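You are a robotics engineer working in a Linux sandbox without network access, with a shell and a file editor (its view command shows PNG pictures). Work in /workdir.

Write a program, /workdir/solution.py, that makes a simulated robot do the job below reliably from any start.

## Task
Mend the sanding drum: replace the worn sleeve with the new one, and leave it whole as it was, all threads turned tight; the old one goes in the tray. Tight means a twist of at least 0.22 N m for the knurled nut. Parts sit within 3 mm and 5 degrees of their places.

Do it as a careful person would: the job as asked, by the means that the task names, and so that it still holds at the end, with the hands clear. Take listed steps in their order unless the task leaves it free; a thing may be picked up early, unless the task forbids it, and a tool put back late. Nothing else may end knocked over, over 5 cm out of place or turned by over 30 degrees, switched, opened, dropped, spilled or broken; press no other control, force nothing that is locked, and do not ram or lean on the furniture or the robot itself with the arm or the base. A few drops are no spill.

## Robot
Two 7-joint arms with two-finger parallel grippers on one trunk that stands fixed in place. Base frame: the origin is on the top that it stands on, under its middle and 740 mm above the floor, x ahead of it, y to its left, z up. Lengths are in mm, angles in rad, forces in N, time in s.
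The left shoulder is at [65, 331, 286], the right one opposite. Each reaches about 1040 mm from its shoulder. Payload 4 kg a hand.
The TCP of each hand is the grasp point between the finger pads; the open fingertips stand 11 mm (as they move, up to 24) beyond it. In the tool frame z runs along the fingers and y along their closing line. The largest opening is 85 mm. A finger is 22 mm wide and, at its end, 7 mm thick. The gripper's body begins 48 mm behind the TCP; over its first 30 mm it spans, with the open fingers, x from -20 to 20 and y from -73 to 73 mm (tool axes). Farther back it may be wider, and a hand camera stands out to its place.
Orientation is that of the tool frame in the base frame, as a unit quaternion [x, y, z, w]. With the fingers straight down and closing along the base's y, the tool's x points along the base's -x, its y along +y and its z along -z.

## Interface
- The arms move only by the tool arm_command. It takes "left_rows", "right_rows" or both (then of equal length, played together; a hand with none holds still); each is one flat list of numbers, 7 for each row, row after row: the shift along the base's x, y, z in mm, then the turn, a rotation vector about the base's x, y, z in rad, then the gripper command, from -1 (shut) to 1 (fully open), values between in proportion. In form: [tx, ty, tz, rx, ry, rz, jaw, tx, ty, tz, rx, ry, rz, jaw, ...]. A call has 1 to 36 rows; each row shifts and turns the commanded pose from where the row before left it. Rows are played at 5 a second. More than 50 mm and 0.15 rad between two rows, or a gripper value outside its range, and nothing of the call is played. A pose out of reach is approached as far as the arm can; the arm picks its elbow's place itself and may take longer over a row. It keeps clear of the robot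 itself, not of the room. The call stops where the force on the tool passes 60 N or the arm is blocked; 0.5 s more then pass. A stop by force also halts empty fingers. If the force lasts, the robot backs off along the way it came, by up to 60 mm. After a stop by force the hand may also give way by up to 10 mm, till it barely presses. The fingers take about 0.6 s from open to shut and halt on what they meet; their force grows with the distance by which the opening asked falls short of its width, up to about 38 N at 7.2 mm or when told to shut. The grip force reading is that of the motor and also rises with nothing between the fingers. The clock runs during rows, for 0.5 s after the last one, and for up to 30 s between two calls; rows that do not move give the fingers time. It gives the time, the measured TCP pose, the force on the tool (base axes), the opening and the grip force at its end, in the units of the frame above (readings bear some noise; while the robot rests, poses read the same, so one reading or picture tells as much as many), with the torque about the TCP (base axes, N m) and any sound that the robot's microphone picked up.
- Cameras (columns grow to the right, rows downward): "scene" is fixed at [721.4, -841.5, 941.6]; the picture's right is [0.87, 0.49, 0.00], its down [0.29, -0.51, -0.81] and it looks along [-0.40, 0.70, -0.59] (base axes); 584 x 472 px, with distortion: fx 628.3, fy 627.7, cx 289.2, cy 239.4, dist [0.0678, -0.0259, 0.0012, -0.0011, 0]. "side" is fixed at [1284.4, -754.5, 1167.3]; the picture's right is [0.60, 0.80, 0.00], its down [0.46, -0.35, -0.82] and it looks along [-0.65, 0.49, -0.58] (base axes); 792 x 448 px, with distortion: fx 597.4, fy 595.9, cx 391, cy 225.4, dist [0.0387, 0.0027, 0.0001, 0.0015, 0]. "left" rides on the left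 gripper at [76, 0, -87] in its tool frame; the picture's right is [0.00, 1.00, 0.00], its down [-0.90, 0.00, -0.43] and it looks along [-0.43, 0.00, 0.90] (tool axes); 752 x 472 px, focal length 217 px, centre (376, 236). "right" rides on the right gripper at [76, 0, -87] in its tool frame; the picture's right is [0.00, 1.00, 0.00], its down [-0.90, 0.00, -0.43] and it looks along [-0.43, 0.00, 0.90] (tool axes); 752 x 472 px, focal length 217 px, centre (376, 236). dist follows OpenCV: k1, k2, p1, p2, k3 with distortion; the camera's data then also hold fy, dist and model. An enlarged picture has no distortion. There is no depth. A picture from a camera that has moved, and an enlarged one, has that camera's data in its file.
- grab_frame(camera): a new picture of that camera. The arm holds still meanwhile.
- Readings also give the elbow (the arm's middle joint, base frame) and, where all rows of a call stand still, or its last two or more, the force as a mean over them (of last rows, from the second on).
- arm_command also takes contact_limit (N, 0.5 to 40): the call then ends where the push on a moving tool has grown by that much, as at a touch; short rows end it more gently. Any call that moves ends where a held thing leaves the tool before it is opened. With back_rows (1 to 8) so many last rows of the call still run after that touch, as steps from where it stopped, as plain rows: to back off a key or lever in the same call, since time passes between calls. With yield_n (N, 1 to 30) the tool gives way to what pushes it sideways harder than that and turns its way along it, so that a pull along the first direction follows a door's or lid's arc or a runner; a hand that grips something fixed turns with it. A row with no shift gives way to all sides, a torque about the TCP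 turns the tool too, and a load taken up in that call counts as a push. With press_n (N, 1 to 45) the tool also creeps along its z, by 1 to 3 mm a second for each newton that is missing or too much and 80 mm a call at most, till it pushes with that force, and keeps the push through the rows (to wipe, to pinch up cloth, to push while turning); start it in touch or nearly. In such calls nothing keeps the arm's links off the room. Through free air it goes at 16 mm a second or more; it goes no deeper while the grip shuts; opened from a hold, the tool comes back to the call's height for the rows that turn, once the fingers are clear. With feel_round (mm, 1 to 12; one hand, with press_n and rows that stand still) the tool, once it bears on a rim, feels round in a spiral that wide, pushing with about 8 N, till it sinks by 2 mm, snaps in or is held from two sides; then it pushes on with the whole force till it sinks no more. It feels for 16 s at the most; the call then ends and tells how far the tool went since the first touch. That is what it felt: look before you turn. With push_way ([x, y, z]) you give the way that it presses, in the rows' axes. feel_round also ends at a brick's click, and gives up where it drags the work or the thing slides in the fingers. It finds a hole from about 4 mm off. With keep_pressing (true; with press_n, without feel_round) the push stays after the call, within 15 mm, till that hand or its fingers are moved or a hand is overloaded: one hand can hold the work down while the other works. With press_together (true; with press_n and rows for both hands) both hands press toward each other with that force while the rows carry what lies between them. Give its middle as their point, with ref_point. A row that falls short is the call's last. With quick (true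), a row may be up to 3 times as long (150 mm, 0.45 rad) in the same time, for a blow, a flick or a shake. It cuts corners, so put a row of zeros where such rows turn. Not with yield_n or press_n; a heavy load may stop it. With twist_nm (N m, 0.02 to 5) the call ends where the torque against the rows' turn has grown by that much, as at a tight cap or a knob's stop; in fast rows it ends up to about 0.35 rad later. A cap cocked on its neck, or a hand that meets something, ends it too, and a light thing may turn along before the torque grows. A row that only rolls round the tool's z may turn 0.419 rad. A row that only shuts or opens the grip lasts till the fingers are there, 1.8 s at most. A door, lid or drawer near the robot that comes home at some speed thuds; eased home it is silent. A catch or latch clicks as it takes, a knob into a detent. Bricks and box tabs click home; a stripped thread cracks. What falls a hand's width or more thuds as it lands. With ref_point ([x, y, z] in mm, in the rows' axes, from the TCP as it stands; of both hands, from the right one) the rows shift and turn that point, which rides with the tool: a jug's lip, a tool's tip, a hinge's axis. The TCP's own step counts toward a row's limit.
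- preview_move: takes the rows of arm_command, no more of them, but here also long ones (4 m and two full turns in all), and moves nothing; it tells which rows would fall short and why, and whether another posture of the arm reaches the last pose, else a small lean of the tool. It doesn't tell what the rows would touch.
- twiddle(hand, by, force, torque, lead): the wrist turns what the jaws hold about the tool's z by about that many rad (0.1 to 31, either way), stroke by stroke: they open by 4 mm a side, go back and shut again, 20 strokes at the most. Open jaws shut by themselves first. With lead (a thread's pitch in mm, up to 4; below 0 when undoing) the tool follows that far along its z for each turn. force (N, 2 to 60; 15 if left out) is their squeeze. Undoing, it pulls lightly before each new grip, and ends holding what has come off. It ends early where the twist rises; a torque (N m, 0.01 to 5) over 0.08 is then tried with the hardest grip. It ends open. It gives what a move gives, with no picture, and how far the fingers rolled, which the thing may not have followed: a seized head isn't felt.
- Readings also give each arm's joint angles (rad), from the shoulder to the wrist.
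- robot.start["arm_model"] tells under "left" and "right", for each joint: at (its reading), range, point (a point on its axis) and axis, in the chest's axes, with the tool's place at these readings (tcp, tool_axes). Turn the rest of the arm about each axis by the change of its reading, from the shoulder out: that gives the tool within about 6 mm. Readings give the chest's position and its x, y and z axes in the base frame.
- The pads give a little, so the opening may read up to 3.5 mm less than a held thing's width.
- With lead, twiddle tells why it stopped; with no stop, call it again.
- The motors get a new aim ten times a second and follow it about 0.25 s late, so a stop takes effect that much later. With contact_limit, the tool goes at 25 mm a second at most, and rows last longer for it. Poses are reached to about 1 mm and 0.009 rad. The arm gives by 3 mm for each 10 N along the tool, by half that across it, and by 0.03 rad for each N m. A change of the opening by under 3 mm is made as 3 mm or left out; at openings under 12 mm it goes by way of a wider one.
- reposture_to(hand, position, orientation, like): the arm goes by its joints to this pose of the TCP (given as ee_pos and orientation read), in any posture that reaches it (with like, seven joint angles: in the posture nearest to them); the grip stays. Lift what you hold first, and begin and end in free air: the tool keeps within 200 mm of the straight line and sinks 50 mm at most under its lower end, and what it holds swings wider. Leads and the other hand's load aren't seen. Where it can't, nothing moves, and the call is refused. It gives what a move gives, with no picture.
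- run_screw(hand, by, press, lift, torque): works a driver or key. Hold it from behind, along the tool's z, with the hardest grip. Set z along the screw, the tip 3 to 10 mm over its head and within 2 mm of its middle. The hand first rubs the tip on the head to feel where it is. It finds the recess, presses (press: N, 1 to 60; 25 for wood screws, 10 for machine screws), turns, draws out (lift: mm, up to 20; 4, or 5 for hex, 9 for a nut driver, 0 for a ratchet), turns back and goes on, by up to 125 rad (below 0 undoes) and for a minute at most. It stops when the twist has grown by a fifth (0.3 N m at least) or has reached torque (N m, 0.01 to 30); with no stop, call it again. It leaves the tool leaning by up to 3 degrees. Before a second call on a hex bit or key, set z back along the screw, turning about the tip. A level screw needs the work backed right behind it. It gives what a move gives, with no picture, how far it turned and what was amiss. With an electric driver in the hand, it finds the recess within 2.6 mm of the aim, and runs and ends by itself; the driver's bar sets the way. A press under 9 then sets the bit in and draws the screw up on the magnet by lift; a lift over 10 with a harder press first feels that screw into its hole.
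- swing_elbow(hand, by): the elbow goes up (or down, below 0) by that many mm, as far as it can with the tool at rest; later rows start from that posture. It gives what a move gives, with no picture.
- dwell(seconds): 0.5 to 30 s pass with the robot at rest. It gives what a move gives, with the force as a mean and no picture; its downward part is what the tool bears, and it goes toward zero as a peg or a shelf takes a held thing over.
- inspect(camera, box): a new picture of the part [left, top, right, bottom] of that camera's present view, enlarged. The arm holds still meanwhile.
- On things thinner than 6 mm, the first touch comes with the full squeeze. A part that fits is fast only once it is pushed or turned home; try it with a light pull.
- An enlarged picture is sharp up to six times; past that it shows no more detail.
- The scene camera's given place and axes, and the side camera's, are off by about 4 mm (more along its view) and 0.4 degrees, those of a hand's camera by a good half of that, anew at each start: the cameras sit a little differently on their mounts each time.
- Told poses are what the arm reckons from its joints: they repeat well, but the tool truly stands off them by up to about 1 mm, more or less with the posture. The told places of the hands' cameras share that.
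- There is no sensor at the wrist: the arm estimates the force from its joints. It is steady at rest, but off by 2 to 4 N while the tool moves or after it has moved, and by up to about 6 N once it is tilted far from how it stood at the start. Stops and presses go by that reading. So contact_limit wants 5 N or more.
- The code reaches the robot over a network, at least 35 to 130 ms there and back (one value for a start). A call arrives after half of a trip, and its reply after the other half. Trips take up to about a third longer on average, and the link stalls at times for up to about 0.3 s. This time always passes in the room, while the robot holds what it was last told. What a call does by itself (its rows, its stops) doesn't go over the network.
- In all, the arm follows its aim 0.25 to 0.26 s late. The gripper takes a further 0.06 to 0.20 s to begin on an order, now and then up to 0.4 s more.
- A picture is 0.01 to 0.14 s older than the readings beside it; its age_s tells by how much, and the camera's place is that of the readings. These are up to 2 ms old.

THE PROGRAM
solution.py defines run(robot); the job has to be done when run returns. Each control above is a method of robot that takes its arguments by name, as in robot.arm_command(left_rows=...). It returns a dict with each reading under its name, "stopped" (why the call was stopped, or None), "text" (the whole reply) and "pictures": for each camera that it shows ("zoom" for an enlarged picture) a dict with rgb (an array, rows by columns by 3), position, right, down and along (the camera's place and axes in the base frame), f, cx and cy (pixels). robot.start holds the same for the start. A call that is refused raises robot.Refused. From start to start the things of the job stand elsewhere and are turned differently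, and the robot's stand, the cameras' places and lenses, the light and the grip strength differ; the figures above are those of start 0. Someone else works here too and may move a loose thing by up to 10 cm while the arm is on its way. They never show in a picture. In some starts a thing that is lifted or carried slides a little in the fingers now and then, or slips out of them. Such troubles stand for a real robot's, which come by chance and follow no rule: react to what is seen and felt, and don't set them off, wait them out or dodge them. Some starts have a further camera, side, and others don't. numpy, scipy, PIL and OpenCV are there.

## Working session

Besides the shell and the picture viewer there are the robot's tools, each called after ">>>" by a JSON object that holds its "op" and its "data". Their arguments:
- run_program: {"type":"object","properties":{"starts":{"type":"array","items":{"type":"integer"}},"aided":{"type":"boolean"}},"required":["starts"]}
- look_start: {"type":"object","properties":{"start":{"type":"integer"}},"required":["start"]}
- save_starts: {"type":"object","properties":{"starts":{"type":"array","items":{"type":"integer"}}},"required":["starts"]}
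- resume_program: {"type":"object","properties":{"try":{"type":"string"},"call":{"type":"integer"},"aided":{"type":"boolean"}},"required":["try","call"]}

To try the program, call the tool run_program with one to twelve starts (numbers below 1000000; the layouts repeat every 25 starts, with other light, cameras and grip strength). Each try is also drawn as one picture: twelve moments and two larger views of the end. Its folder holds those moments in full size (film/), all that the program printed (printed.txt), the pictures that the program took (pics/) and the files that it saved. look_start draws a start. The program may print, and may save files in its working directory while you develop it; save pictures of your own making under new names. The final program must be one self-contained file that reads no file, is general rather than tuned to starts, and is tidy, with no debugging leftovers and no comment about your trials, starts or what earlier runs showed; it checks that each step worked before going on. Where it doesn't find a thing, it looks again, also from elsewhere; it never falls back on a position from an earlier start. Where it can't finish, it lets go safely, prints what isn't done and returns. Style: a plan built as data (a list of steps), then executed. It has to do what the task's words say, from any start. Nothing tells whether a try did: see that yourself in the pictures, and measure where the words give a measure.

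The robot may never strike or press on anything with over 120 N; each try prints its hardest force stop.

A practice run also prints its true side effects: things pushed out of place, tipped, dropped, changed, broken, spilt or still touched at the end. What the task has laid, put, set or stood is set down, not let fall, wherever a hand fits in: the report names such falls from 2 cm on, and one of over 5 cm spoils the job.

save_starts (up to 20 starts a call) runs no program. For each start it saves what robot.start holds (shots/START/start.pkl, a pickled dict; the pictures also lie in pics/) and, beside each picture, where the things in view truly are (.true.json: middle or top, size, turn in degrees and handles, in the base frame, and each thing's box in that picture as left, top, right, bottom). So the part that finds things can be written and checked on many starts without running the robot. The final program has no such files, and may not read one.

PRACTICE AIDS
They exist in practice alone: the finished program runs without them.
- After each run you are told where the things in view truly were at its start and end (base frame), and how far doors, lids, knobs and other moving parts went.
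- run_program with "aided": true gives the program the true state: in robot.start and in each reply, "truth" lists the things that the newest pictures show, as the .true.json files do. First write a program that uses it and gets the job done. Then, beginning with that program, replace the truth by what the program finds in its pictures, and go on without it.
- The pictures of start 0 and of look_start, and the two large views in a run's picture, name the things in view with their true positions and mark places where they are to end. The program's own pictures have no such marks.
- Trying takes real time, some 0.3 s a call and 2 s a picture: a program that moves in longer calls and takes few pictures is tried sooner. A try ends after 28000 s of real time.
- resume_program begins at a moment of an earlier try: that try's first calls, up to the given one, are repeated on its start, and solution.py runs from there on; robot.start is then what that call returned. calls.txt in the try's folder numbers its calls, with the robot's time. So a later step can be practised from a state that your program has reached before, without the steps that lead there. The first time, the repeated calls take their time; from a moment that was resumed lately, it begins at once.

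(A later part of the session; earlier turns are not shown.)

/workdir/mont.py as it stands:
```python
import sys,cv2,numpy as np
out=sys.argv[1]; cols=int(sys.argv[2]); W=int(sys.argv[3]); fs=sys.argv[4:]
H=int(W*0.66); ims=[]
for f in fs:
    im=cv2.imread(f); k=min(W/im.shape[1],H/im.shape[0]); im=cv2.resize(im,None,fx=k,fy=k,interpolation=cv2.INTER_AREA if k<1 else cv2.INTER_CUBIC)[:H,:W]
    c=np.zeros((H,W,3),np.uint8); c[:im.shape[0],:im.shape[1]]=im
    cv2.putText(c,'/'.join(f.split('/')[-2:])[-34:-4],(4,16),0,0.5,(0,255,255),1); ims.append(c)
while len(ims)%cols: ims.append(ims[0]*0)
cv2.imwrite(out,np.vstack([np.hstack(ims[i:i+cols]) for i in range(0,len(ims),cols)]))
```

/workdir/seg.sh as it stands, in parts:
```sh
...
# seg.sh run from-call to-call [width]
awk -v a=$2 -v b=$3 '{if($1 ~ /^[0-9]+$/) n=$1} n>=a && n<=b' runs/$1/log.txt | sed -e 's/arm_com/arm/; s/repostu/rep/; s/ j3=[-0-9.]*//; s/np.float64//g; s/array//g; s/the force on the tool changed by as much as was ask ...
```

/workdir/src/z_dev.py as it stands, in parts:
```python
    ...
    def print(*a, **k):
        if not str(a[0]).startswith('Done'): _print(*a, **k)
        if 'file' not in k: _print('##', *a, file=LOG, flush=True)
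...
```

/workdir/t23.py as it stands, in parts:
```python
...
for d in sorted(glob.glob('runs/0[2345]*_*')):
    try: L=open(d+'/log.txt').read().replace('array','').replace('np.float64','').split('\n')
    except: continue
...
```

>>> {"op": "run_program", "data": {"starts": [143,144,145,146,147,148,149,150,151,152,153,154], "aided": true}}

```text
start 143: the program ran to its end; ended at 416 s after 238 calls; force stops 0; side effects: none; picture: runs/049_start143/film.png
truly, at the start (base frame, mm): new sleeve middle [153.0, 216.0, 37.0], turned -148.0 degrees; guide ring middle [150.0, 80.0, 139.0], turned 90.0 degrees; knurled nut middle [150.0, 80.0, 153.0], turned 90.0 degrees; worn sleeve middle [150.0, 80.0, 95.0], turned 90.0 degrees; tray top [140.0, -190.0, 4.0], turned 90.0 degrees; tray middle [140.0, -190.0, 20.0], turned 90.0 degrees
truly, at the end (base frame, mm): new sleeve middle [150.0, 80.0, 95.0], turned -146.0 degrees; guide ring middle [150.0, 80.0, 139.0], turned 79.0 degrees; knurled nut middle [150.0, 80.0, 153.0], turned 42.0 degrees; worn sleeve middle [140.0, -190.0, 41.0], turned 120.0 degrees; tray top [140.0, -190.0, 4.0], turned 90.0 degrees; tray middle [140.0, -190.0, 20.0], turned 90.0 degrees

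start 144: the program ran to its end; ended at 438 s after 265 calls; force stops 0; side effects: none; picture: runs/049_start144/film.png
truly, at the start (base frame, mm): new sleeve middle [254.0, 352.0, 37.0], turned -21.0 degrees; guide ring middle [150.0, 180.0, 139.0], turned 90.0 degrees; knurled nut middle [150.0, 180.0, 153.0], turned 90.0 degrees; worn sleeve middle [150.0, 180.0, 95.0], turned 90.0 degrees; tray top [140.0, -90.0, 4.0], turned 90.0 degrees; tray middle [140.0, -90.0, 20.0], turned 90.0 degrees
truly, at the end (base frame, mm): new sleeve middle [150.0, 179.0, 95.0], turned -51.0 degrees; guide ring middle [150.0, 180.0, 139.0], turned 94.0 degrees; knurled nut middle [150.0, 180.0, 153.0], turned 133.0 degrees; worn sleeve middle [138.0, -90.0, 41.0], turned 120.0 degrees; tray top [140.0, -90.0, 4.0], turned 90.0 degrees; tray middle [140.0, -90.0, 20.0], turned 90.0 degrees

start 145: the program ran to its end; ended at 469 s after 263 calls; force stops 0; side effects: none; picture: runs/049_start145/film.png
truly, at the start (base frame, mm): new sleeve middle [192.0, -307.0, 37.0], turned -57.0 degrees; guide ring middle [100.0, -130.0, 139.0], turned -90.0 degrees; knurled nut middle [100.0, -130.0, 153.0], turned -90.0 degrees; worn sleeve middle [100.0, -130.0, 95.0], turned -90.0 degrees; tray top [110.0, 140.0, 4.0], turned -90.0 degrees; leaflet middle [429.0, -247.0, 133.0], turned -109.0 degrees
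truly, at the end (base frame, mm): new sleeve middle [100.0, -130.0, 95.0], turned -56.0 degrees; guide ring middle [100.0, -130.0, 139.0], turned -91.0 degrees; knurled nut middle [100.0, -130.0, 153.0], turned 22.0 degrees; worn sleeve middle [108.0, 147.0, 41.0], turned -135.0 degrees; tray middle [110.0, 140.0, 20.0], turned -90.0 degrees

start 146: the program ran to its end; ended at 460 s after 262 calls; force stops 0; side effects: none; picture: runs/049_start146/film.png
truly, at the start (base frame, mm): new sleeve middle [192.0, 346.0, 37.0], turned -20.0 degrees; guide ring middle [150.0, 180.0, 139.0], turned 90.0 degrees; knurled nut middle [150.0, 180.0, 153.0], turned 90.0 degrees; worn sleeve middle [150.0, 180.0, 95.0], turned 90.0 degrees; tray top [140.0, -90.0, 4.0], turned 90.0 degrees; tray middle [140.0, -90.0, 20.0], turned 90.0 degrees
truly, at the end (base frame, mm): new sleeve middle [150.0, 179.0, 95.0], turned -7.0 degrees; guide ring middle [150.0, 180.0, 139.0], turned 79.0 degrees; knurled nut middle [150.0, 180.0, 153.0], turned 22.0 degrees; worn sleeve middle [139.0, -88.0, 41.0], turned 60.0 degrees; tray top [140.0, -90.0, 4.0], turned 90.0 degrees; tray middle [140.0, -90.0, 20.0], turned 90.0 degrees

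start 147: the program ran to its end; ended at 443 s after 267 calls; force stops 0; side effects: none; picture: runs/049_start147/film.png
truly, at the start (base frame, mm): new sleeve middle [183.0, 301.0, 37.0], turned -15.0 degrees; guide ring middle [100.0, 130.0, 139.0], turned 90.0 degrees; knurled nut middle [100.0, 130.0, 153.0], turned 90.0 degrees; worn sleeve middle [100.0, 130.0, 95.0], turned 90.0 degrees; tray top [90.0, -140.0, 4.0], turned 90.0 degrees
truly, at the end (base frame, mm): new sleeve middle [100.0, 130.0, 95.0], turned 46.0 degrees; guide ring middle [100.0, 130.0, 139.0], turned 101.0 degrees; knurled nut middle [100.0, 130.0, 153.0], turned 145.0 degrees; worn sleeve middle [88.0, -138.0, 41.0], turned 135.0 degrees; tray top [90.0, -140.0, 4.0], turned 90.0 degrees; tray middle [90.0, -140.0, 20.0], turned 90.0 degrees
Setback while trying to fit the new sleeve: the new sleeve is not where it was expected.

start 148: the program ran to its end; ended at 432 s after 261 calls; force stops 0; side effects: none; picture: runs/049_start148/film.png
truly, at the start (base frame, mm): new sleeve middle [155.0, 30.0, 37.0], turned 105.0 degrees; guide ring middle [100.0, 130.0, 139.0], turned 90.0 degrees; knurled nut middle [100.0, 130.0, 153.0], turned 90.0 degrees; worn sleeve middle [100.0, 130.0, 95.0], turned 90.0 degrees; tray top [90.0, -140.0, 4.0], turned 90.0 degrees; tray middle [90.0, -140.0, 20.0], turned 90.0 degrees
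truly, at the end (base frame, mm): new sleeve middle [100.0, 130.0, 95.0], turned 135.0 degrees; guide ring middle [100.0, 130.0, 139.0], turned 75.0 degrees; knurled nut middle [100.0, 130.0, 153.0], turned 31.0 degrees; worn sleeve middle [91.0, -140.0, 41.0], turned 135.0 degrees; tray middle [90.0, -140.0, 20.0], turned 90.0 degrees
Setback while trying to set the ring aside: the right hand lost its load.

start 149: the program ran to its end; ended at 419 s after 259 calls; force stops 0; side effects: none; picture: runs/049_start149/film.png
truly, at the start (base frame, mm): new sleeve middle [172.0, 251.0, 37.0], turned 82.0 degrees; guide ring middle [100.0, 130.0, 139.0], turned 90.0 degrees; knurled nut middle [100.0, 130.0, 153.0], turned 90.0 degrees; worn sleeve middle [100.0, 130.0, 95.0], turned 90.0 degrees; tray top [90.0, -140.0, 4.0], turned 90.0 degrees
truly, at the end (base frame, mm): new sleeve middle [100.0, 130.0, 95.0], turned 81.0 degrees; guide ring middle [100.0, 130.0, 139.0], turned 100.0 degrees; knurled nut middle [100.0, 130.0, 153.0], turned 44.0 degrees; worn sleeve middle [88.0, -139.0, 41.0], turned 135.0 degrees; tray top [90.0, -140.0, 4.0], turned 90.0 degrees; tray middle [90.0, -140.0, 20.0], turned 90.0 degrees

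start 150: the program ran to its end; ended at 458 s after 262 calls; force stops 0; side effects: none; picture: runs/049_start150/film.png
truly, at the start (base frame, mm): new sleeve middle [172.0, 237.0, 37.0], turned 87.0 degrees; guide ring middle [150.0, 80.0, 139.0], turned 90.0 degrees; knurled nut middle [150.0, 80.0, 153.0], turned 90.0 degrees; worn sleeve middle [150.0, 80.0, 95.0], turned 90.0 degrees; tray top [140.0, -190.0, 4.0], turned 90.0 degrees
truly, at the end (base frame, mm): new sleeve middle [150.0, 79.0, 95.0], turned 81.0 degrees; guide ring middle [150.0, 80.0, 139.0], turned 75.0 degrees; knurled nut middle [150.0, 80.0, 153.0], turned 35.0 degrees; worn sleeve middle [142.0, -188.0, 41.0], turned 120.0 degrees; tray top [140.0, -190.0, 4.0], turned 90.0 degrees; tray middle [140.0, -190.0, 20.0], turned 90.0 degrees
Setback while trying to fit the new sleeve: the new sleeve is not where it was expected.

start 151: the program ran to its end; ended at 442 s after 262 calls; force stops 0; side effects: none; picture: runs/049_start151/film.png
truly, at the start (base frame, mm): new sleeve middle [225.0, 420.0, 37.0], turned -23.0 degrees; guide ring middle [150.0, 180.0, 139.0], turned 90.0 degrees; knurled nut middle [150.0, 180.0, 153.0], turned 90.0 degrees; worn sleeve middle [150.0, 180.0, 95.0], turned 90.0 degrees; tray top [140.0, -90.0, 4.0], turned 90.0 degrees
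truly, at the end (base frame, mm): new sleeve middle [150.0, 180.0, 95.0], turned 53.0 degrees; guide ring middle [150.0, 180.0, 139.0], turned 86.0 degrees; knurled nut middle [150.0, 180.0, 153.0], turned 24.0 degrees; worn sleeve middle [140.0, -87.0, 41.0], turned 120.0 degrees; tray top [140.0, -90.0, 4.0], turned 90.0 degrees; tray middle [140.0, -90.0, 20.0], turned 90.0 degrees

start 152: the program ran to its end; ended at 433 s after 260 calls; force stops 0; side effects: none; picture: runs/049_start152/film.png
truly, at the start (base frame, mm): new sleeve middle [236.0, 287.0, 37.0], turned -65.0 degrees; guide ring middle [150.0, 180.0, 139.0], turned 90.0 degrees; knurled nut middle [150.0, 180.0, 153.0], turned 90.0 degrees; worn sleeve middle [150.0, 180.0, 95.0], turned 90.0 degrees; tray top [140.0, -90.0, 4.0], turned 90.0 degrees
truly, at the end (base frame, mm): new sleeve middle [150.0, 179.0, 95.0], turned -64.0 degrees; guide ring middle [150.0, 180.0, 139.0], turned 80.0 degrees; knurled nut middle [150.0, 180.0, 153.0], turned 24.0 degrees; worn sleeve middle [139.0, -88.0, 41.0], turned 60.0 degrees; tray top [140.0, -90.0, 4.0], turned 90.0 degrees; tray middle [140.0, -90.0, 20.0], turned 90.0 degrees

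start 153: the program ran to its end; ended at 463 s after 277 calls; force stops 0; side effects: none; picture: runs/049_start153/film.png
truly, at the start (base frame, mm): new sleeve middle [194.0, -428.0, 37.0], turned -174.0 degrees; guide ring middle [100.0, -130.0, 139.0], turned -90.0 degrees; knurled nut middle [100.0, -130.0, 153.0], turned -90.0 degrees; worn sleeve middle [100.0, -130.0, 95.0], turned -90.0 degrees; tray top [110.0, 140.0, 4.0], turned -90.0 degrees; leaflet middle [350.0, -245.0, 133.0], turned -87.0 degrees
truly, at the end (base frame, mm): new sleeve middle [100.0, -130.0, 95.0], turned 110.0 degrees; guide ring middle [100.0, -130.0, 139.0], turned -93.0 degrees; knurled nut middle [100.0, -130.0, 153.0], turned -139.0 degrees; worn sleeve middle [107.0, 140.0, 41.0], turned -120.0 degrees; tray top [110.0, 140.0, 4.0], turned -90.0 degrees; tray middle [110.0, 140.0, 20.0], turned -90.0 degrees; leaflet middle [350.0, -245.0, 133.0], turned -87.0 degrees

start 154: the program ran to its end; ended at 451 s after 251 calls; force stops 0; side effects: none; picture: runs/049_start154/film.png
truly, at the start (base frame, mm): new sleeve middle [227.0, 337.0, 37.0], turned -130.0 degrees; guide ring middle [150.0, 180.0, 139.0], turned 90.0 degrees; knurled nut middle [150.0, 180.0, 153.0], turned 90.0 degrees; worn sleeve middle [150.0, 180.0, 95.0], turned 90.0 degrees; tray top [140.0, -90.0, 4.0], turned 90.0 degrees; tray middle [140.0, -90.0, 20.0], turned 90.0 degrees
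truly, at the end (base frame, mm): new sleeve middle [150.0, 180.0, 95.0], turned -130.0 degrees; guide ring middle [150.0, 180.0, 139.0], turned 84.0 degrees; knurled nut middle [150.0, 180.0, 153.0], turned 22.0 degrees; worn sleeve middle [141.0, -85.0, 41.0], turned 121.0 degrees; tray top [140.0, -90.0, 4.0], turned 90.0 degrees; tray middle [140.0, -90.0, 20.0], turned 90.0 degrees
```

```bash
cd /workdir && for d in runs/049* runs/047*; do echo -n "${d#runs/} twist=$(grep '< twist_nut' $d/log.txt | awk '{printf "%.2f ", $3}') feel=$(grep -c feel_round $d/log.txt) crack=$(grep -ci crack $d/log.txt) thud=$(grep -c thud $d/log.txt) | "; done | fold -w 230; echo; python - <<'E'
import cv2
im=cv2.imread('runs/049_start145/film/00_0s.png'); print(im.shape)
E
ls runs/049_start145/pics | grep right.png | head -3;  ls runs/049_start145/pics | grep left.png | head
```

```text
049_start143 twist=0.67  feel=0 crack=0 thud=0 | 049_start144 twist=0.49  feel=0 crack=0 thud=0 | 049_start145 twist=0.54  feel=0 crack=0 thud=0 | 049_start146 twist=0.50  feel=0 crack=0 thud=0 | 049_start147 twist=0.67  feel=2 cr
ack=0 thud=0 | 049_start148 twist=0.70  feel=0 crack=0 thud=0 | 049_start149 twist=0.61  feel=0 crack=0 thud=0 | 049_start150 twist=0.85  feel=0 crack=0 thud=0 | 049_start151 twist=0.62  feel=0 crack=0 thud=0 | 049_start152 twist=
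0.61  feel=0 crack=0 thud=0 | 049_start153 twist=0.63  feel=0 crack=0 thud=0 | 049_start154 twist=0.76  feel=0 crack=0 thud=0 | 047_start124 twist=0.82  feel=0 crack=0 thud=0 | 047_start126 twist=0.40 0.63  feel=0 crack=0 thud=0 |
 047_start133 twist=0.58  feel=0 crack=0 thud=0 | 047_start134 twist=0.76  feel=0 crack=0 thud=0 | 047_start135 twist=0.77  feel=0 crack=0 thud=0 | 047_start136 twist=0.66  feel=1 crack=0 thud=0 | 047_start137 twist=0.68  feel=0 c
rack=0 thud=0 | 047_start138 twist=0.67  feel=0 crack=0 thud=0 | 047_start139 twist=0.57  feel=0 crack=0 thud=0 | 047_start140 twist=0.88  feel=1 crack=0 thud=0 | 047_start141 twist= feel=0 crack=0 thud=1 | 047_start142 twist=0.66
  feel=0 crack=0 thud=0 | 
(400, 640, 3)
000_right.png
000_left.png
007_left.png
010_left.png
013_left.png
096_left.png
116_left.png
139_left.png
154_left.png
178_left.png
200_left.png
```

```bash
cd /workdir && python mont.py m.png 2 752 runs/049_start145/pics/{007,010,013,139}_left.png; grep -B8 -A4 feel_round runs/049_start147/log.txt | sed -e 's/arm_com/arm/; s/ j3=[-0-9.]*//; s/np.float64//g; s/array//g' | tr -s ' ' | cut -c1-260
```

```text
 150 t=233.6 arm r p=[150. 189.2 245.2] yaw=-30 tilt=0.2 w=50.8 g=8.7 F=[0.3, 1.5, -0.9] Tz=-0.04 
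 152 t=235.0 arm r p=[ 99.3 128.5 245.8] yaw=0 tilt=0.3 w=50.8 g=9.1 F=[0.9, 2.6, -1.5] Tz=0.16 
 > measure_hold
 153 inspect right [('new sleeve', [99.0, 129.0, 218.0], 0, '')]
 fit new sleeve: [ 96.71 128.16 216.65] d=[-2.92 -0.52 0.56] tilt=[-1.53 0.34] share=0.82
 < measure_hold (([ 0.33, 0. , 29.71]), ([-0.16, -0. ])) cpu 0.0
 154 t=235.8 arm r p=[ 98.8 128.8 245.7] yaw=0 tilt=0.3 w=50.8 g=9.2 F=[1.0, 2.3, -2.1] Tz=0.16 
 155 t=241.0 arm r p=[ 99.1 129.3 163.8] yaw=0 tilt=0.3 w=50.8 g=9.0 F=[1.4, 1.5, -3.8] Tz=-0.11 {'contact_limit': 7.0} ["stopped in row 23 (right hand): the force on the tool changed by as much as was asked; the commanded pose now lies on the row's li"]
 156 t=245.9 arm r p=[ 99.8 129.5 118.4] yaw=0 tilt=0.3 w=50.8 g=11.3 F=[0.1, 1.7, -0.3] Tz=0.18 {'press_n': 10, 'feel_round': 3, 'push_way': [0, 0, -1]} ['the right tool went since the first touch: [0.8, 0.1, -40.4]', 'stopped in row 5 (right hand): it sank a
 157 t=246.6 arm r p=[ 99.9 129.4 120.7] yaw=0 tilt=0.2 w=50.8 g=11.4 F=[0.1, 1.6, -1.7] Tz=0.06 {'contact_limit': 7.0} 
 158 t=247.8 arm r p=[ 99.9 129.4 120.7] yaw=0 tilt=0.2 w=74.2 g=0.0 F=[0.0, 1.5, -1.7] Tz=0.05 
 159 t=249.3 arm r p=[100.5 129.7 206. ] yaw=-0 tilt=0.3 w=74.2 g=0.2 F=[0.8, 1.7, -0.9] Tz=0.08 
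 160 inspect right [('new sleeve', [100.0, 130.0, 95.0], 0, '')]
--
 172 t=261.3 arm r p=[-39.6 179.5 202.2] yaw=5 tilt=0.2 w=56.8 g=33.6 F=[-0.8, 1.6, -1.7] Tz=-0.04 
 174 t=262.9 arm r p=[ 99.6 128.7 201.8] yaw=-0 tilt=0.2 w=56.8 g=33.9 F=[-0.5, 2.7, -2.0] Tz=0.07 
 > measure_hold
 175 inspect right [('guide ring', [100.0, 129.0, 185.0], 0, '')]
 fit ring: [ 98.95 128.22 184.42] d=[-0.4 -0.48 -0.49] tilt=[ 0.88 -0.6 ] share=1.00
 < measure_hold (([-0.53, 0.48, 17.78]), ([0.63, 0.6 ])) cpu 0.0
 176 t=263.7 arm r p=[ 99.4 129.8 201.1] yaw=-0 tilt=0.7 w=56.8 g=33.6 F=[0.2, 2.4, -2.6] Tz=0.11 
 177 t=266.7 arm r p=[ 99.5 130.3 163. ] yaw=-0 tilt=0.7 w=56.8 g=34.1 F=[0.2, 0.8, -0.3] Tz=-0.09 {'contact_limit': 7.0} ["stopped in row 12 (right hand): the force on the tool changed by as much as was asked; the commanded pose now lies on the row's li"]
 178 t=274.1 arm r p=[ 99.7 129.2 155.7] yaw=-1 tilt=0.6 w=56.8 g=33.5 F=[1.5, 2.9, 0.3] Tz=0.04 {'press_n': 10, 'feel_round': 3, 'push_way': [0, 0, -1]} ['the right tool went since the first touch: [0.2, -1.0, 0.0]', 'stopped in row 5 (right hand): it sank an
 179 t=274.8 arm r p=[ 99.7 129.3 155.7] yaw=-1 tilt=0.7 w=56.8 g=33.3 F=[1.6, 1.6, 5.4] Tz=0.03 {'contact_limit': 7.0} 
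 180 t=276.2 arm r p=[ 99.7 129.2 155.6] yaw=-1 tilt=0.6 w=74.9 g=0.0 F=[2.0, 2.4, -0.3] Tz=0.05 
 181 t=277.4 arm r p=[ 99.7 129.4 205.5] yaw=-1 tilt=0.7 w=74.9 g=0.0 F=[0.6, 2.6, -1.4] Tz=0.0 
 182 inspect right [('guide ring', [100.0, 130.0, 139.0], 0, '')]
```

View /workdir/m.png

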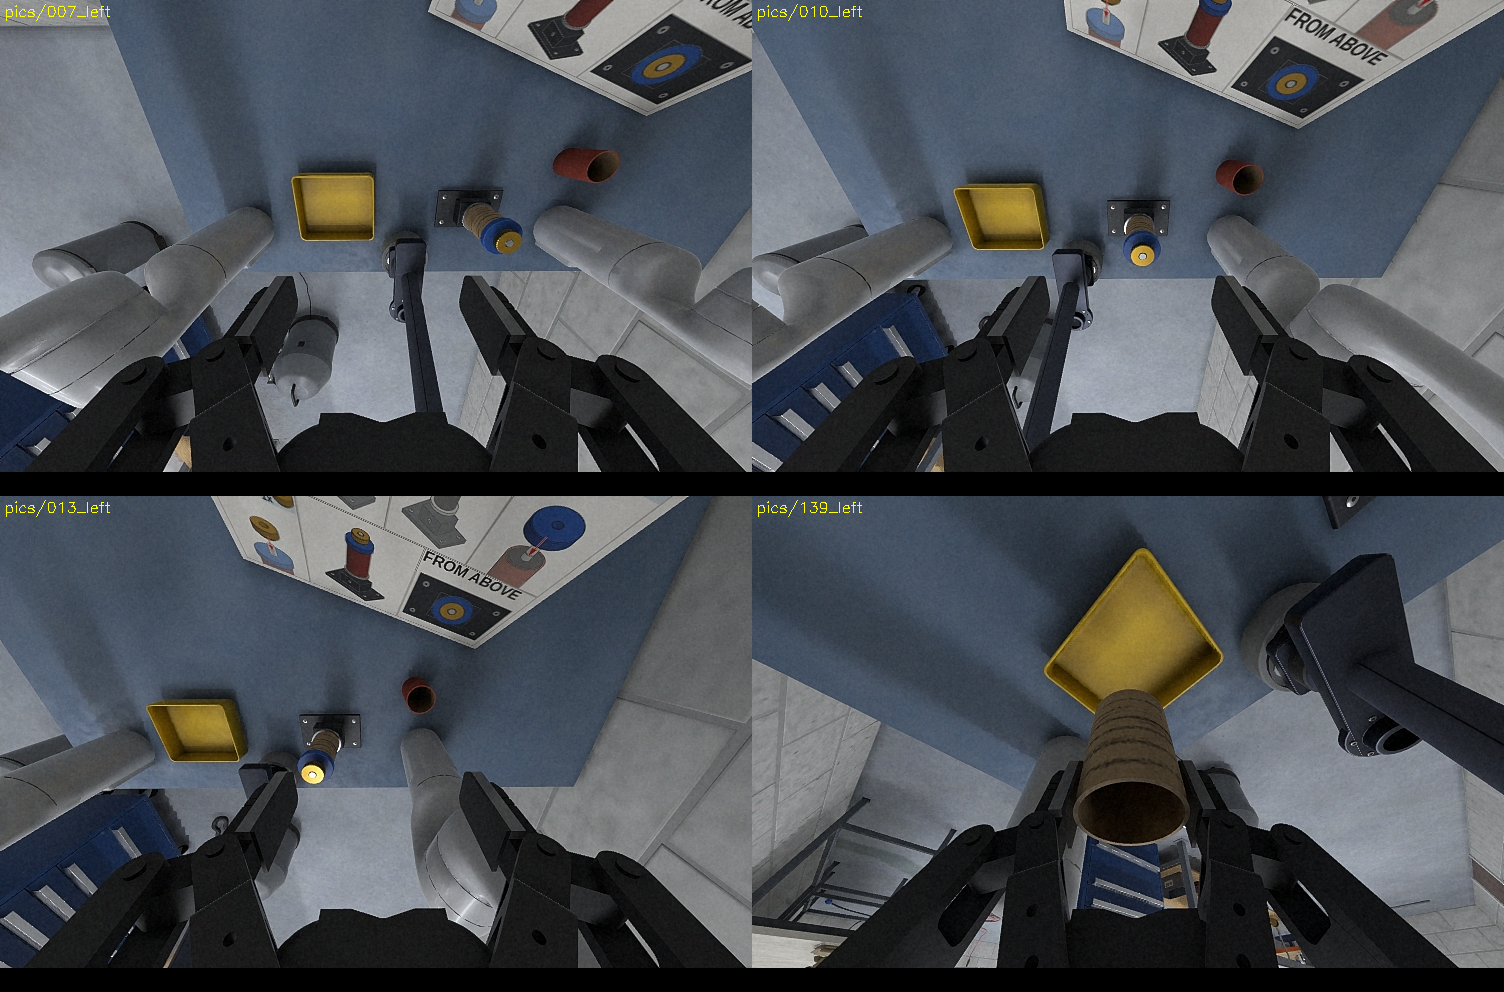

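```bash
cd /workdir && cat build.sh && ./build.sh final && wc -l solution.py && sed -n 1,420p solution.py
```

```text
#!/bin/sh
cd /workdir
cat src/[a-e]_*.py > solution.py
[ "$1" = final ] || cat src/z_dev.py >> solution.py
python -m py_compile solution.py && wc -l solution.py
1636 solution.py
1636 solution.py
"""Replace the worn sleeve of a sanding drum.

One hand does the work while the other arm stands upright out of its way.
Things are found by their colour in wide pictures and measured by fitting
their outline in enlarged ones.  Units are mm, rad and N, in the base frame.
"""
import contextlib
import itertools
import math
from collections import namedtuple

import cv2
import numpy as np
from scipy.optimize import minimize
from scipy.spatial.transform import Rotation

UP = np.array([0.0, 0.0, 1.0])

# A round part.  profile: (radius, height above its middle) of the rims that make its outline;
# seat: the height of its middle on the drum; grip: from its middle up to the TCP;
# opening and squeeze: the openings asked for to go round it and to hold it.  A sleeve is
# held lightly, since it would go oval in a hard grip and pinch the loose rubber core.
Part = namedtuple("Part", "name colour radius height profile seat grip opening squeeze")
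NUT = Part("nut", "brass", 18, 17, ((17.7, 7.6), (17.1, 8.5)), 153.5, 17.5, 50, 0)
NUT_BORE = NUT._replace(name="nut's bore", profile=((6.33, 8.5),))
NUT_FACE = NUT._replace(name="nut's face", profile=((17.1, 8.5),))
KNURL = ((17.7, -5.7), (17.7, 5.7))  # the nut's outline when it stands on its edge
RING = Part("ring", "blue", 29, 12, ((29, -6), (29, 5), (28, 6)), 139, 17, 74, 0)
WORN = Part("worn sleeve", "tan", 26, 74, ((25.6, -37), (25.6, 37)), 95, 29, 74, 48.5)
NEW = WORN._replace(name="new sleeve", colour="red")

FLANGE_TOP = 58.0
CORE_TOP = 133.0
RING_TOP = 145.0
STUD_TOP = 163.0
THREAD_START = 164.0  # the nut's middle where its thread first takes
PITCH = 1.75
STROKE = 2.0  # rad that the nut is turned between two grips
LEAD = PITCH * STROKE / math.tau
LIGHT_SQUEEZE = 32.5  # an opening at which the fingers slip on the nut before it is tight
TIGHT = 0.40  # N m: well over the 0.22 asked for, to cover the error of the arm's estimate
FIRM = 0.65  # N m: the nut is turned no harder than this

TRAY_SIZE = np.array([150.0, 130.0, 40.0])
TRAY_FLOOR = 4.0

# Bounds of hue (degrees) and saturation, once a camera's colour cast is taken out.
COLOURS = {
    "blue": ((208, 240), (0.45, 1.1)),
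    "brass": ((30, 62), (0.33, 1.1)),
    "yellow": ((38, 58), (0.50, 1.1)),
    "red": ((-10, 19), (0.38, 1.1)),
    "tan": ((21, 42), (0.22, 0.74)),
    "bench": ((200, 228), (0.14, 0.40)),
}

Pose = namedtuple("Pose", "centre axis")  # of a thing, in the base frame or in the tool's
Tool = namedtuple("Tool", "point frame")  # the TCP, and the tool's axes as columns


class Setback(Exception):
    """Something didn't work; a fresh look and another attempt may mend it."""


class Refusal(Setback):
    """The robot refused a call, and nothing has moved."""


def unit(vector):
    return np.asarray(vector, float) / np.linalg.norm(vector)


def heading(angle):
    return np.array([math.cos(angle), math.sin(angle), 0.0])


def wrap(angle):
    return (angle + math.pi) % math.tau - math.pi


def turn(rotation_vector):
    return Rotation.from_rotvec(rotation_vector).as_matrix()


def angle_between(a, b):
    return math.acos(np.clip(unit(a) @ unit(b), -1, 1))


def align(a, b):
    """The least rotation that takes the direction a to b."""
    normal = np.cross(a, b)
    return turn(normal / max(np.linalg.norm(normal), 1e-9) * angle_between(a, b))


def flat_distance(a, b):
    return math.hypot(a[0] - b[0], a[1] - b[1])


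def upright(place, z):
    return Pose(np.array([place[0], place[1], z], float), UP)


def is_lying(pose):
    return abs(pose.axis[2]) < 0.5


# ---------------------------------------------------------------- seeing

def colour_cast(rgb):
    """The tint that a camera gives to grey things."""
    hsv = cv2.cvtColor(rgb, cv2.COLOR_RGB2HSV)
    grey = rgb[(hsv[..., 1] < 55) & (hsv[..., 2] > 30)].astype(float)
    if len(grey) < 500:
        return np.ones(3)
    return np.median(grey / grey.mean(1, keepdims=True), 0)


def likeness(rgb, colour):
    """From 0 to 1: how well each pixel has the named colour."""
    (hue_low, hue_high), (sat_low, sat_high) = COLOURS[colour]
    hue, sat, value = cv2.split(cv2.cvtColor(rgb, cv2.COLOR_RGB2HSV))
    hue = (hue + 60) % 360 - 60
    if colour == "brass":  # glare bleaches the metal
        glare = rgb[..., :2].min(-1) > 0.88
        hue, sat = np.where(glare, 45, hue), np.where(glare, 0.6, sat)
    margins = [(hue - hue_low) / 8, (hue_high - hue) / 8, (sat - sat_low) / 0.16,
               (sat_high - sat) / 0.16, (value - 0.08) / 0.06]
    return np.clip(np.min(margins, 0) + 0.5, 0, 1).astype(np.float32)


class View:
    """A picture together with its camera."""

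    def __init__(self, picture, cast, shift=0.0):
        self.position = np.array(picture["position"], float) + shift
        self.axes = np.array([picture[key] for key in ("right", "down", "along")], float)
        self.focal = np.array([picture["f"], picture.get("fy", picture["f"])], float)
        self.middle = np.array([picture["cx"], picture["cy"]], float)
        self.dist = picture.get("dist")
        self.rgb = cv2.GaussianBlur((picture["rgb"] / (255 * cast)).astype(np.float32), (0, 0), 0.7)
        self.size = np.array(self.rgb.shape[1::-1])
        self._patches = {}

    def _distort(self, xy):
        if self.dist is None:
            return xy
        k1, k2, p1, p2, k3 = self.dist
        x, y = xy[..., 0], xy[..., 1]
        r2 = np.minimum(x * x + y * y, 1.0)
        gain = 1 + r2 * (k1 + r2 * (k2 + r2 * k3))
        return np.stack([x * gain + 2 * p1 * x * y + p2 * (r2 + 2 * x * x),
                         y * gain + 2 * p2 * x * y + p1 * (r2 + 2 * y * y)], -1)

    def depth(self, points):
        return (points - self.position) @ self.axes[2]

    def project(self, points):
        local = (points - self.position) @ self.axes.T
        return self.middle + self.focal * self._distort(local[..., :2] / np.maximum(local[..., 2:], 1))

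    def shows(self, points):
        pixels = self.project(points)
        return (self.depth(points) > 20) & np.all((pixels > 1) & (pixels < self.size - 2), -1)

    def on_plane(self, pixel, z):
        """Where the ray through a pixel meets the level z, or None."""
        seen = (np.asarray(pixel) - self.middle) / self.focal
        ray = np.append(2 * seen - self._distort(seen), 1) @ self.axes
        if ray[2] > -0.1 or self.position[2] < z + 20:
            return None
        return self.position + ray * (z - self.position[2]) / ray[2]

    def sample(self, pixels):
        return cv2.remap(self.rgb, pixels.astype(np.float32), None, cv2.INTER_LINEAR,
                         borderMode=cv2.BORDER_REPLICATE)

    def patches(self, colour):
        """The convex outlines of all patches of a colour."""
        if colour not in self._patches:
            mask = likeness(self.rgb, colour) > 0.5
            found = outlines(mask)
            if colour == "red":  # from above, a sleeve is mostly its brown inside
                found += outlines(mask | (likeness(self.rgb, "tan") > 0.3), mask)
            self._patches[colour] = found
        return self._patches[colour]


def outlines(mask, seed=None):
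    """Convex outlines of the regions of a mask; with seed, of those that hold enough of it."""
    mask = cv2.morphologyEx(mask.astype(np.uint8), cv2.MORPH_CLOSE, np.ones((3, 3), np.uint8))
    count, labels, stats, _ = cv2.connectedComponentsWithStats(mask)
    found = []
    for label in sorted(range(1, count), key=lambda k: -stats[k, 4])[:40]:
        x, y, w, h, area = stats[label]
        region = labels[y:y + h, x:x + w] == label
        if area < 15 or min(w, h) < 4:
            continue
        if seed is None or seed[y:y + h, x:x + w][region].mean() > 0.12:
            found.append(hull(np.argwhere(region)[:, ::-1] + (x, y)))
    return [shape for shape in found if cv2.contourArea(shape) > 10]


def hull(pixels):
    return cv2.convexHull(np.asarray(pixels, np.float32))[:, 0]


def centroid(shape):
    moments = cv2.moments(shape)
    return np.array([moments["m10"], moments["m01"]]) / max(moments["m00"], 1e-6)


def rims(part, pose, count=16):
    """Points on the rims of a round part."""
    across = unit(np.cross(pose.axis, [1, 0, 0] if abs(pose.axis[0]) < 0.7 else [0, 1, 0]))
    angles = np.linspace(0, math.tau, count, endpoint=False)
    circle = np.outer(np.cos(angles), across) + np.outer(np.sin(angles), np.cross(pose.axis, across))
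    profile = KNURL if part is NUT and is_lying(pose) else part.profile
    return np.vstack([pose.centre + r * circle + h * pose.axis for r, h in profile])


def tray_corners(pose):
    """The tray's eight corners; its pose's axis is its long side."""
    frame = np.array([pose.axis, np.cross(UP, pose.axis), UP])
    signs = np.array([(a, b, c) for c in (-1, 1) for a, b in ((-1, -1), (1, -1), (1, 1), (-1, 1))])
    return pose.centre + (signs * TRAY_SIZE / 2) @ frame


def overlap(view, colour, points):
    """From 0 to 1: how well the outline of these points matches a patch of the colour."""
    if view.shows(points).mean() < 0.5 or view.depth(points).min() < 20:
        return 0.0
    shape = hull(view.project(points))
    area, best = cv2.contourArea(shape), 0.0
    for patch in view.patches(colour):
        patch_area = cv2.contourArea(patch)
        if 0.2 * area < patch_area < 5 * area:
            common = min(cv2.intersectConvexConvex(shape, patch)[0], area, patch_area)
            best = max(best, common / (area + patch_area - common))
    return best


def vacated(view, colour, points):
    """Whether the bare bench shows where a thing with this outline should be."""
    middle = points.mean(0)
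    inside = np.vstack([middle + share * (points - middle) for share in (0.4, 0.8)])
    bare = view.shows(inside) & (likeness(view.sample(view.project(inside)[None]), "bench")[0] > 0.5)
    return bare.mean() > 0.2 and overlap(view, colour, points) < 0.72


def guesses(view, colour, points_of, z, axes):
    """For each patch of the colour, the pose at height z that would look most like it."""
    for patch in view.patches(colour):
        middle = view.on_plane(centroid(patch), z)
        if middle is None or flat_distance(middle, (0, 0)) > 1000:
            continue
        options = []
        for axis in axes:
            points = points_of(Pose(middle, axis))
            drawn = view.on_plane(centroid(hull(view.project(points))), z)
            if drawn is not None:
                pose = Pose(2 * middle - drawn, axis)
                options.append((overlap(view, colour, points_of(pose)), pose))
        if options:
            score, pose = max(options, key=lambda option: option[0])
            if score > 0.4:
                yield pose


def spot(views, features, z, axes=(UP,), accept=None):
    """The pose at height z that the views agree on best, and how well (0 to 1).

    features are pairs of a colour and a function from a pose to the points of that colour.
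    The score is that of the second best view, which a drawing of the thing can't satisfy.
    """
    def scores(pose):
        shapes = [(colour, points_of(pose)) for colour, points_of in features]
        return sorted((np.mean([overlap(view, *shape) for shape in shapes]) for view in views),
                      reverse=True)

    def moved(pose, x):
        return Pose(pose.centre + [x[0], x[1], 0], turn(UP * x[2] / 50) @ pose.axis)

    poses = [pose for view in views for pose in guesses(view, *features[0], z, axes)
             if accept is None or accept(pose)]
    if not poses:
        return None, 0.0
    best = max(poses, key=lambda pose: np.sum(np.square(scores(pose)[:3])) + scores(pose)[:2][-1])
    fit = minimize(lambda x: -np.sum(np.square(scores(moved(best, x)))), np.zeros(3),
                   method="Nelder-Mead",
                   options={"initial_simplex": np.vstack([np.zeros(3), 4 * np.eye(3)]), "maxfev": 60})
    best = moved(best, fit.x)
    return best, scores(best)[:2][-1]


def darkest_dot(views, middle):
    """The place near a point where the views show a dark dot with brass or yellow all round it."""
    steps = np.arange(-130, 131, 2.0)
    points = middle + np.stack(np.meshgrid(steps, steps, [0.0]), -1)[:, :, 0]
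    circle = (np.abs(np.hypot(*np.mgrid[-6:7, -6:7]) - 5.5) < 0.5).astype(np.uint8)
    darkness = np.zeros(points.shape[:2])
    for view in views:
        rgb = view.sample(view.project(points))
        around = cv2.erode(rgb[..., 0] * likeness(rgb, "brass"), circle)
        darkness += np.clip(1 - (rgb[..., 0] + 0.02) / (around + 0.02), 0, 1) * view.shows(points)
    return points.reshape(-1, 3)[np.argmax(cv2.blur(darkness, (3, 3)))]


def silhouette(view, part, pose, count=96):
    """Points spread along a part's outline as the view has it, and the outward normals there."""
    points = rims(part, pose, 72)
    pixels = view.project(points)
    order = cv2.convexHull(pixels.astype(np.float32), returnPoints=False)[:, 0]
    order = np.append(order, order[0])
    way = np.append(0, np.cumsum(np.linalg.norm(np.diff(pixels[order], axis=0), axis=1)))
    stops = np.linspace(0, way[-1], count, endpoint=False)
    points = np.column_stack([np.interp(stops, way, points[order, k]) for k in range(3)])
    pixels = view.project(points)
    tangents = np.roll(pixels, -1, 0) - np.roll(pixels, 1, 0)
    normals = tangents[:, ::-1] * [1, -1] / np.linalg.norm(tangents, axis=1, keepdims=True)
    outward = np.sign(np.sum(normals * (pixels - pixels.mean(0))))
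    return points, normals * (-outward if part is NUT_BORE else outward)


def belonging(view, part, pose, rgb):
    """From 0 to 1: how well rows of pixels suit the surface that a part's outline bounds."""
    like = likeness(rgb, part.colour)
    if part is NUT_FACE:  # only its very shade tells it from the yellow tray
        spots = rims(part._replace(profile=((12, 8.5),)), pose, 32)
        shade = np.median(view.sample(view.project(spots)[None])[0], 0)
        red, green, blue = np.moveaxis(np.log((rgb + 0.05) / (shade + 0.05)), -1, 0)
        light = (red + green) / 2
        like /= 1 + np.sum(np.square([light / 0.3, (red - green) / 0.06, (blue - light) / 0.36]), 0)
    elif part.colour == "brass" and not is_lying(pose):  # the nut's darker side is left out
        like *= rgb[..., 0]
        like /= max(np.median(like.max(1)), 0.1)
    return like


def edge_gaps(view, part, pose, pixels, normals, reach):
    """How far along each normal a part's surface ends (pixels), and whether it does."""
    steps = np.arange(-int(reach) - 4, int(reach) + 5)
    strip = view.sample(pixels[:, None] + steps[:, None] * normals[:, None])
    like = belonging(view, part, pose, strip)
    inside = (like[:, :-8] + like[:, 1:-7] + like[:, 2:-6]) / 3
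    outside = (like[:, 6:-2] + like[:, 7:-1] + like[:, 8:]) / 3
    drop = np.clip(inside - outside, 0, 1)
    contrast = np.linalg.norm(strip[:, 5:-3] - strip[:, 3:-5], axis=2)
    strength = drop * np.sqrt(contrast)
    rows, best = np.arange(len(pixels)), np.clip(strength.argmax(1), 1, strength.shape[1] - 2)
    before, peak, after = (strength[rows, best + k] for k in (-1, 0, 1))
    between = np.clip((after - before) / np.maximum(2 * (2 * peak - before - after), 1e-6), -0.5, 0.5)
    return steps[4:-4][best] + between, drop[rows, best] > 0.25


def fit_outline(view, part, pose, slack, tilt_slack=0.0, reach=8.0):
    """Shift and tilt a part till its outline lies on the picture's edges.

    slack is how far the pose may be off along x, y and z.  Gives the pose, and the share
    of the outline that was found.
    """
    start, change, share = pose, np.zeros(7), 0.0
    swell = 0.25 * (part is NUT)  # its chamfer may look bright or dark, as the light falls
    stiffness = np.diag(1 / np.square(np.maximum([*slack, *[tilt_slack] * 3, swell], 1e-5)))
    for span in (reach, reach, reach * 0.7, reach / 2, reach / 3, 1.5, 1.0, 0.8):
        if view.depth(rims(part, pose)).min() < 20:
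            return start, 0.0
        points, normals = silhouette(view, part, pose)
        pixels = view.project(points)
        scale = view.focal[0] / view.depth(points)
        gaps, found = edge_gaps(view, part, pose, pixels + (change[6] * scale)[:, None] * normals,
                                normals, max(3, span * scale.mean()))
        gaps, found = gaps / scale, found & view.shows(points)
        share = np.mean(found & (np.abs(gaps) < 0.6))
        pulls = np.column_stack([np.sum((view.project(points + 0.01 * e) - pixels) * normals, 1)
                                 for e in np.eye(3)]) / (0.01 * scale[:, None])
        slopes = np.column_stack([pulls, np.cross(points - pose.centre, pulls), np.ones(len(gaps))])
        step = np.zeros(7)
        for _ in range(5):
            weights = found / (1 + np.square((gaps - slopes @ step) / (span / 3))) ** 2
            weighted = slopes.T * weights / max(0.5, span / 3) ** 2
            step = np.linalg.solve(weighted @ slopes + stiffness, weighted @ gaps - stiffness @ change)
        change += step
        pose = Pose(start.centre + change[:3], turn(change[3:6]) @ start.axis)
    return pose, share


def fit_part(view, part, pose, slack):
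    """Like fit_outline; where the outline plainly shows the part to be askew, it is taken so."""
    found, share = fit_outline(view, part, pose, slack, 0.3 * is_lying(pose))
    was_askew = 0.1 < abs(pose.axis[2]) < 0.995
    if share < 0.85 or was_askew:
        askew, more = fit_outline(view, part, pose, (8, 8, 10), 0.3)
        plainly = share < 0.55 or abs(math.asin(askew.axis[2]) - math.pi / 2 * (not is_lying(pose))) > 0.1
        if more > share + (0 if was_askew else 0.15) and (plainly or was_askew):
            found, share = askew, more
    if part is NUT and share < 0.85 and not is_lying(pose):
        return max((found, share), fit_part(view, NUT_FACE, pose, slack), key=lambda fit: fit[1])
    return found, share


def shows_hub(view, pose):
    """Whether a slanting view shows the nut upside down: its bore then ends 5 mm above its rim."""
    bore, share = fit_outline(view, NUT_BORE, pose, (0.3, 0.3, 6), reach=4)
    return share > 0.6 and bore.centre[2] > pose.centre[2] + 2.7


# ---------------------------------------------------------------- moving

UPPER_ARM, FOREARM, WRIST_TO_TCP = 420.8, 314.4, 309.5
FINGERS_DOWN = np.diag([1.0, -1.0, -1.0])
SWING = (0.66 - math.pi / 2, 0.66)  # the leans between which the wrist turns a part by a quarter

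Posture = namedtuple("Posture", "joints elbow wrist")


def looking_down(point, yaw, lean=0.0):
    """The fingers down, the hand's camera on the side that yaw points to, the wrist leaning that way."""
    return Tool(np.array(point, float), turn(UP * yaw) @ turn([0, lean, 0]) @ FINGERS_DOWN)
```

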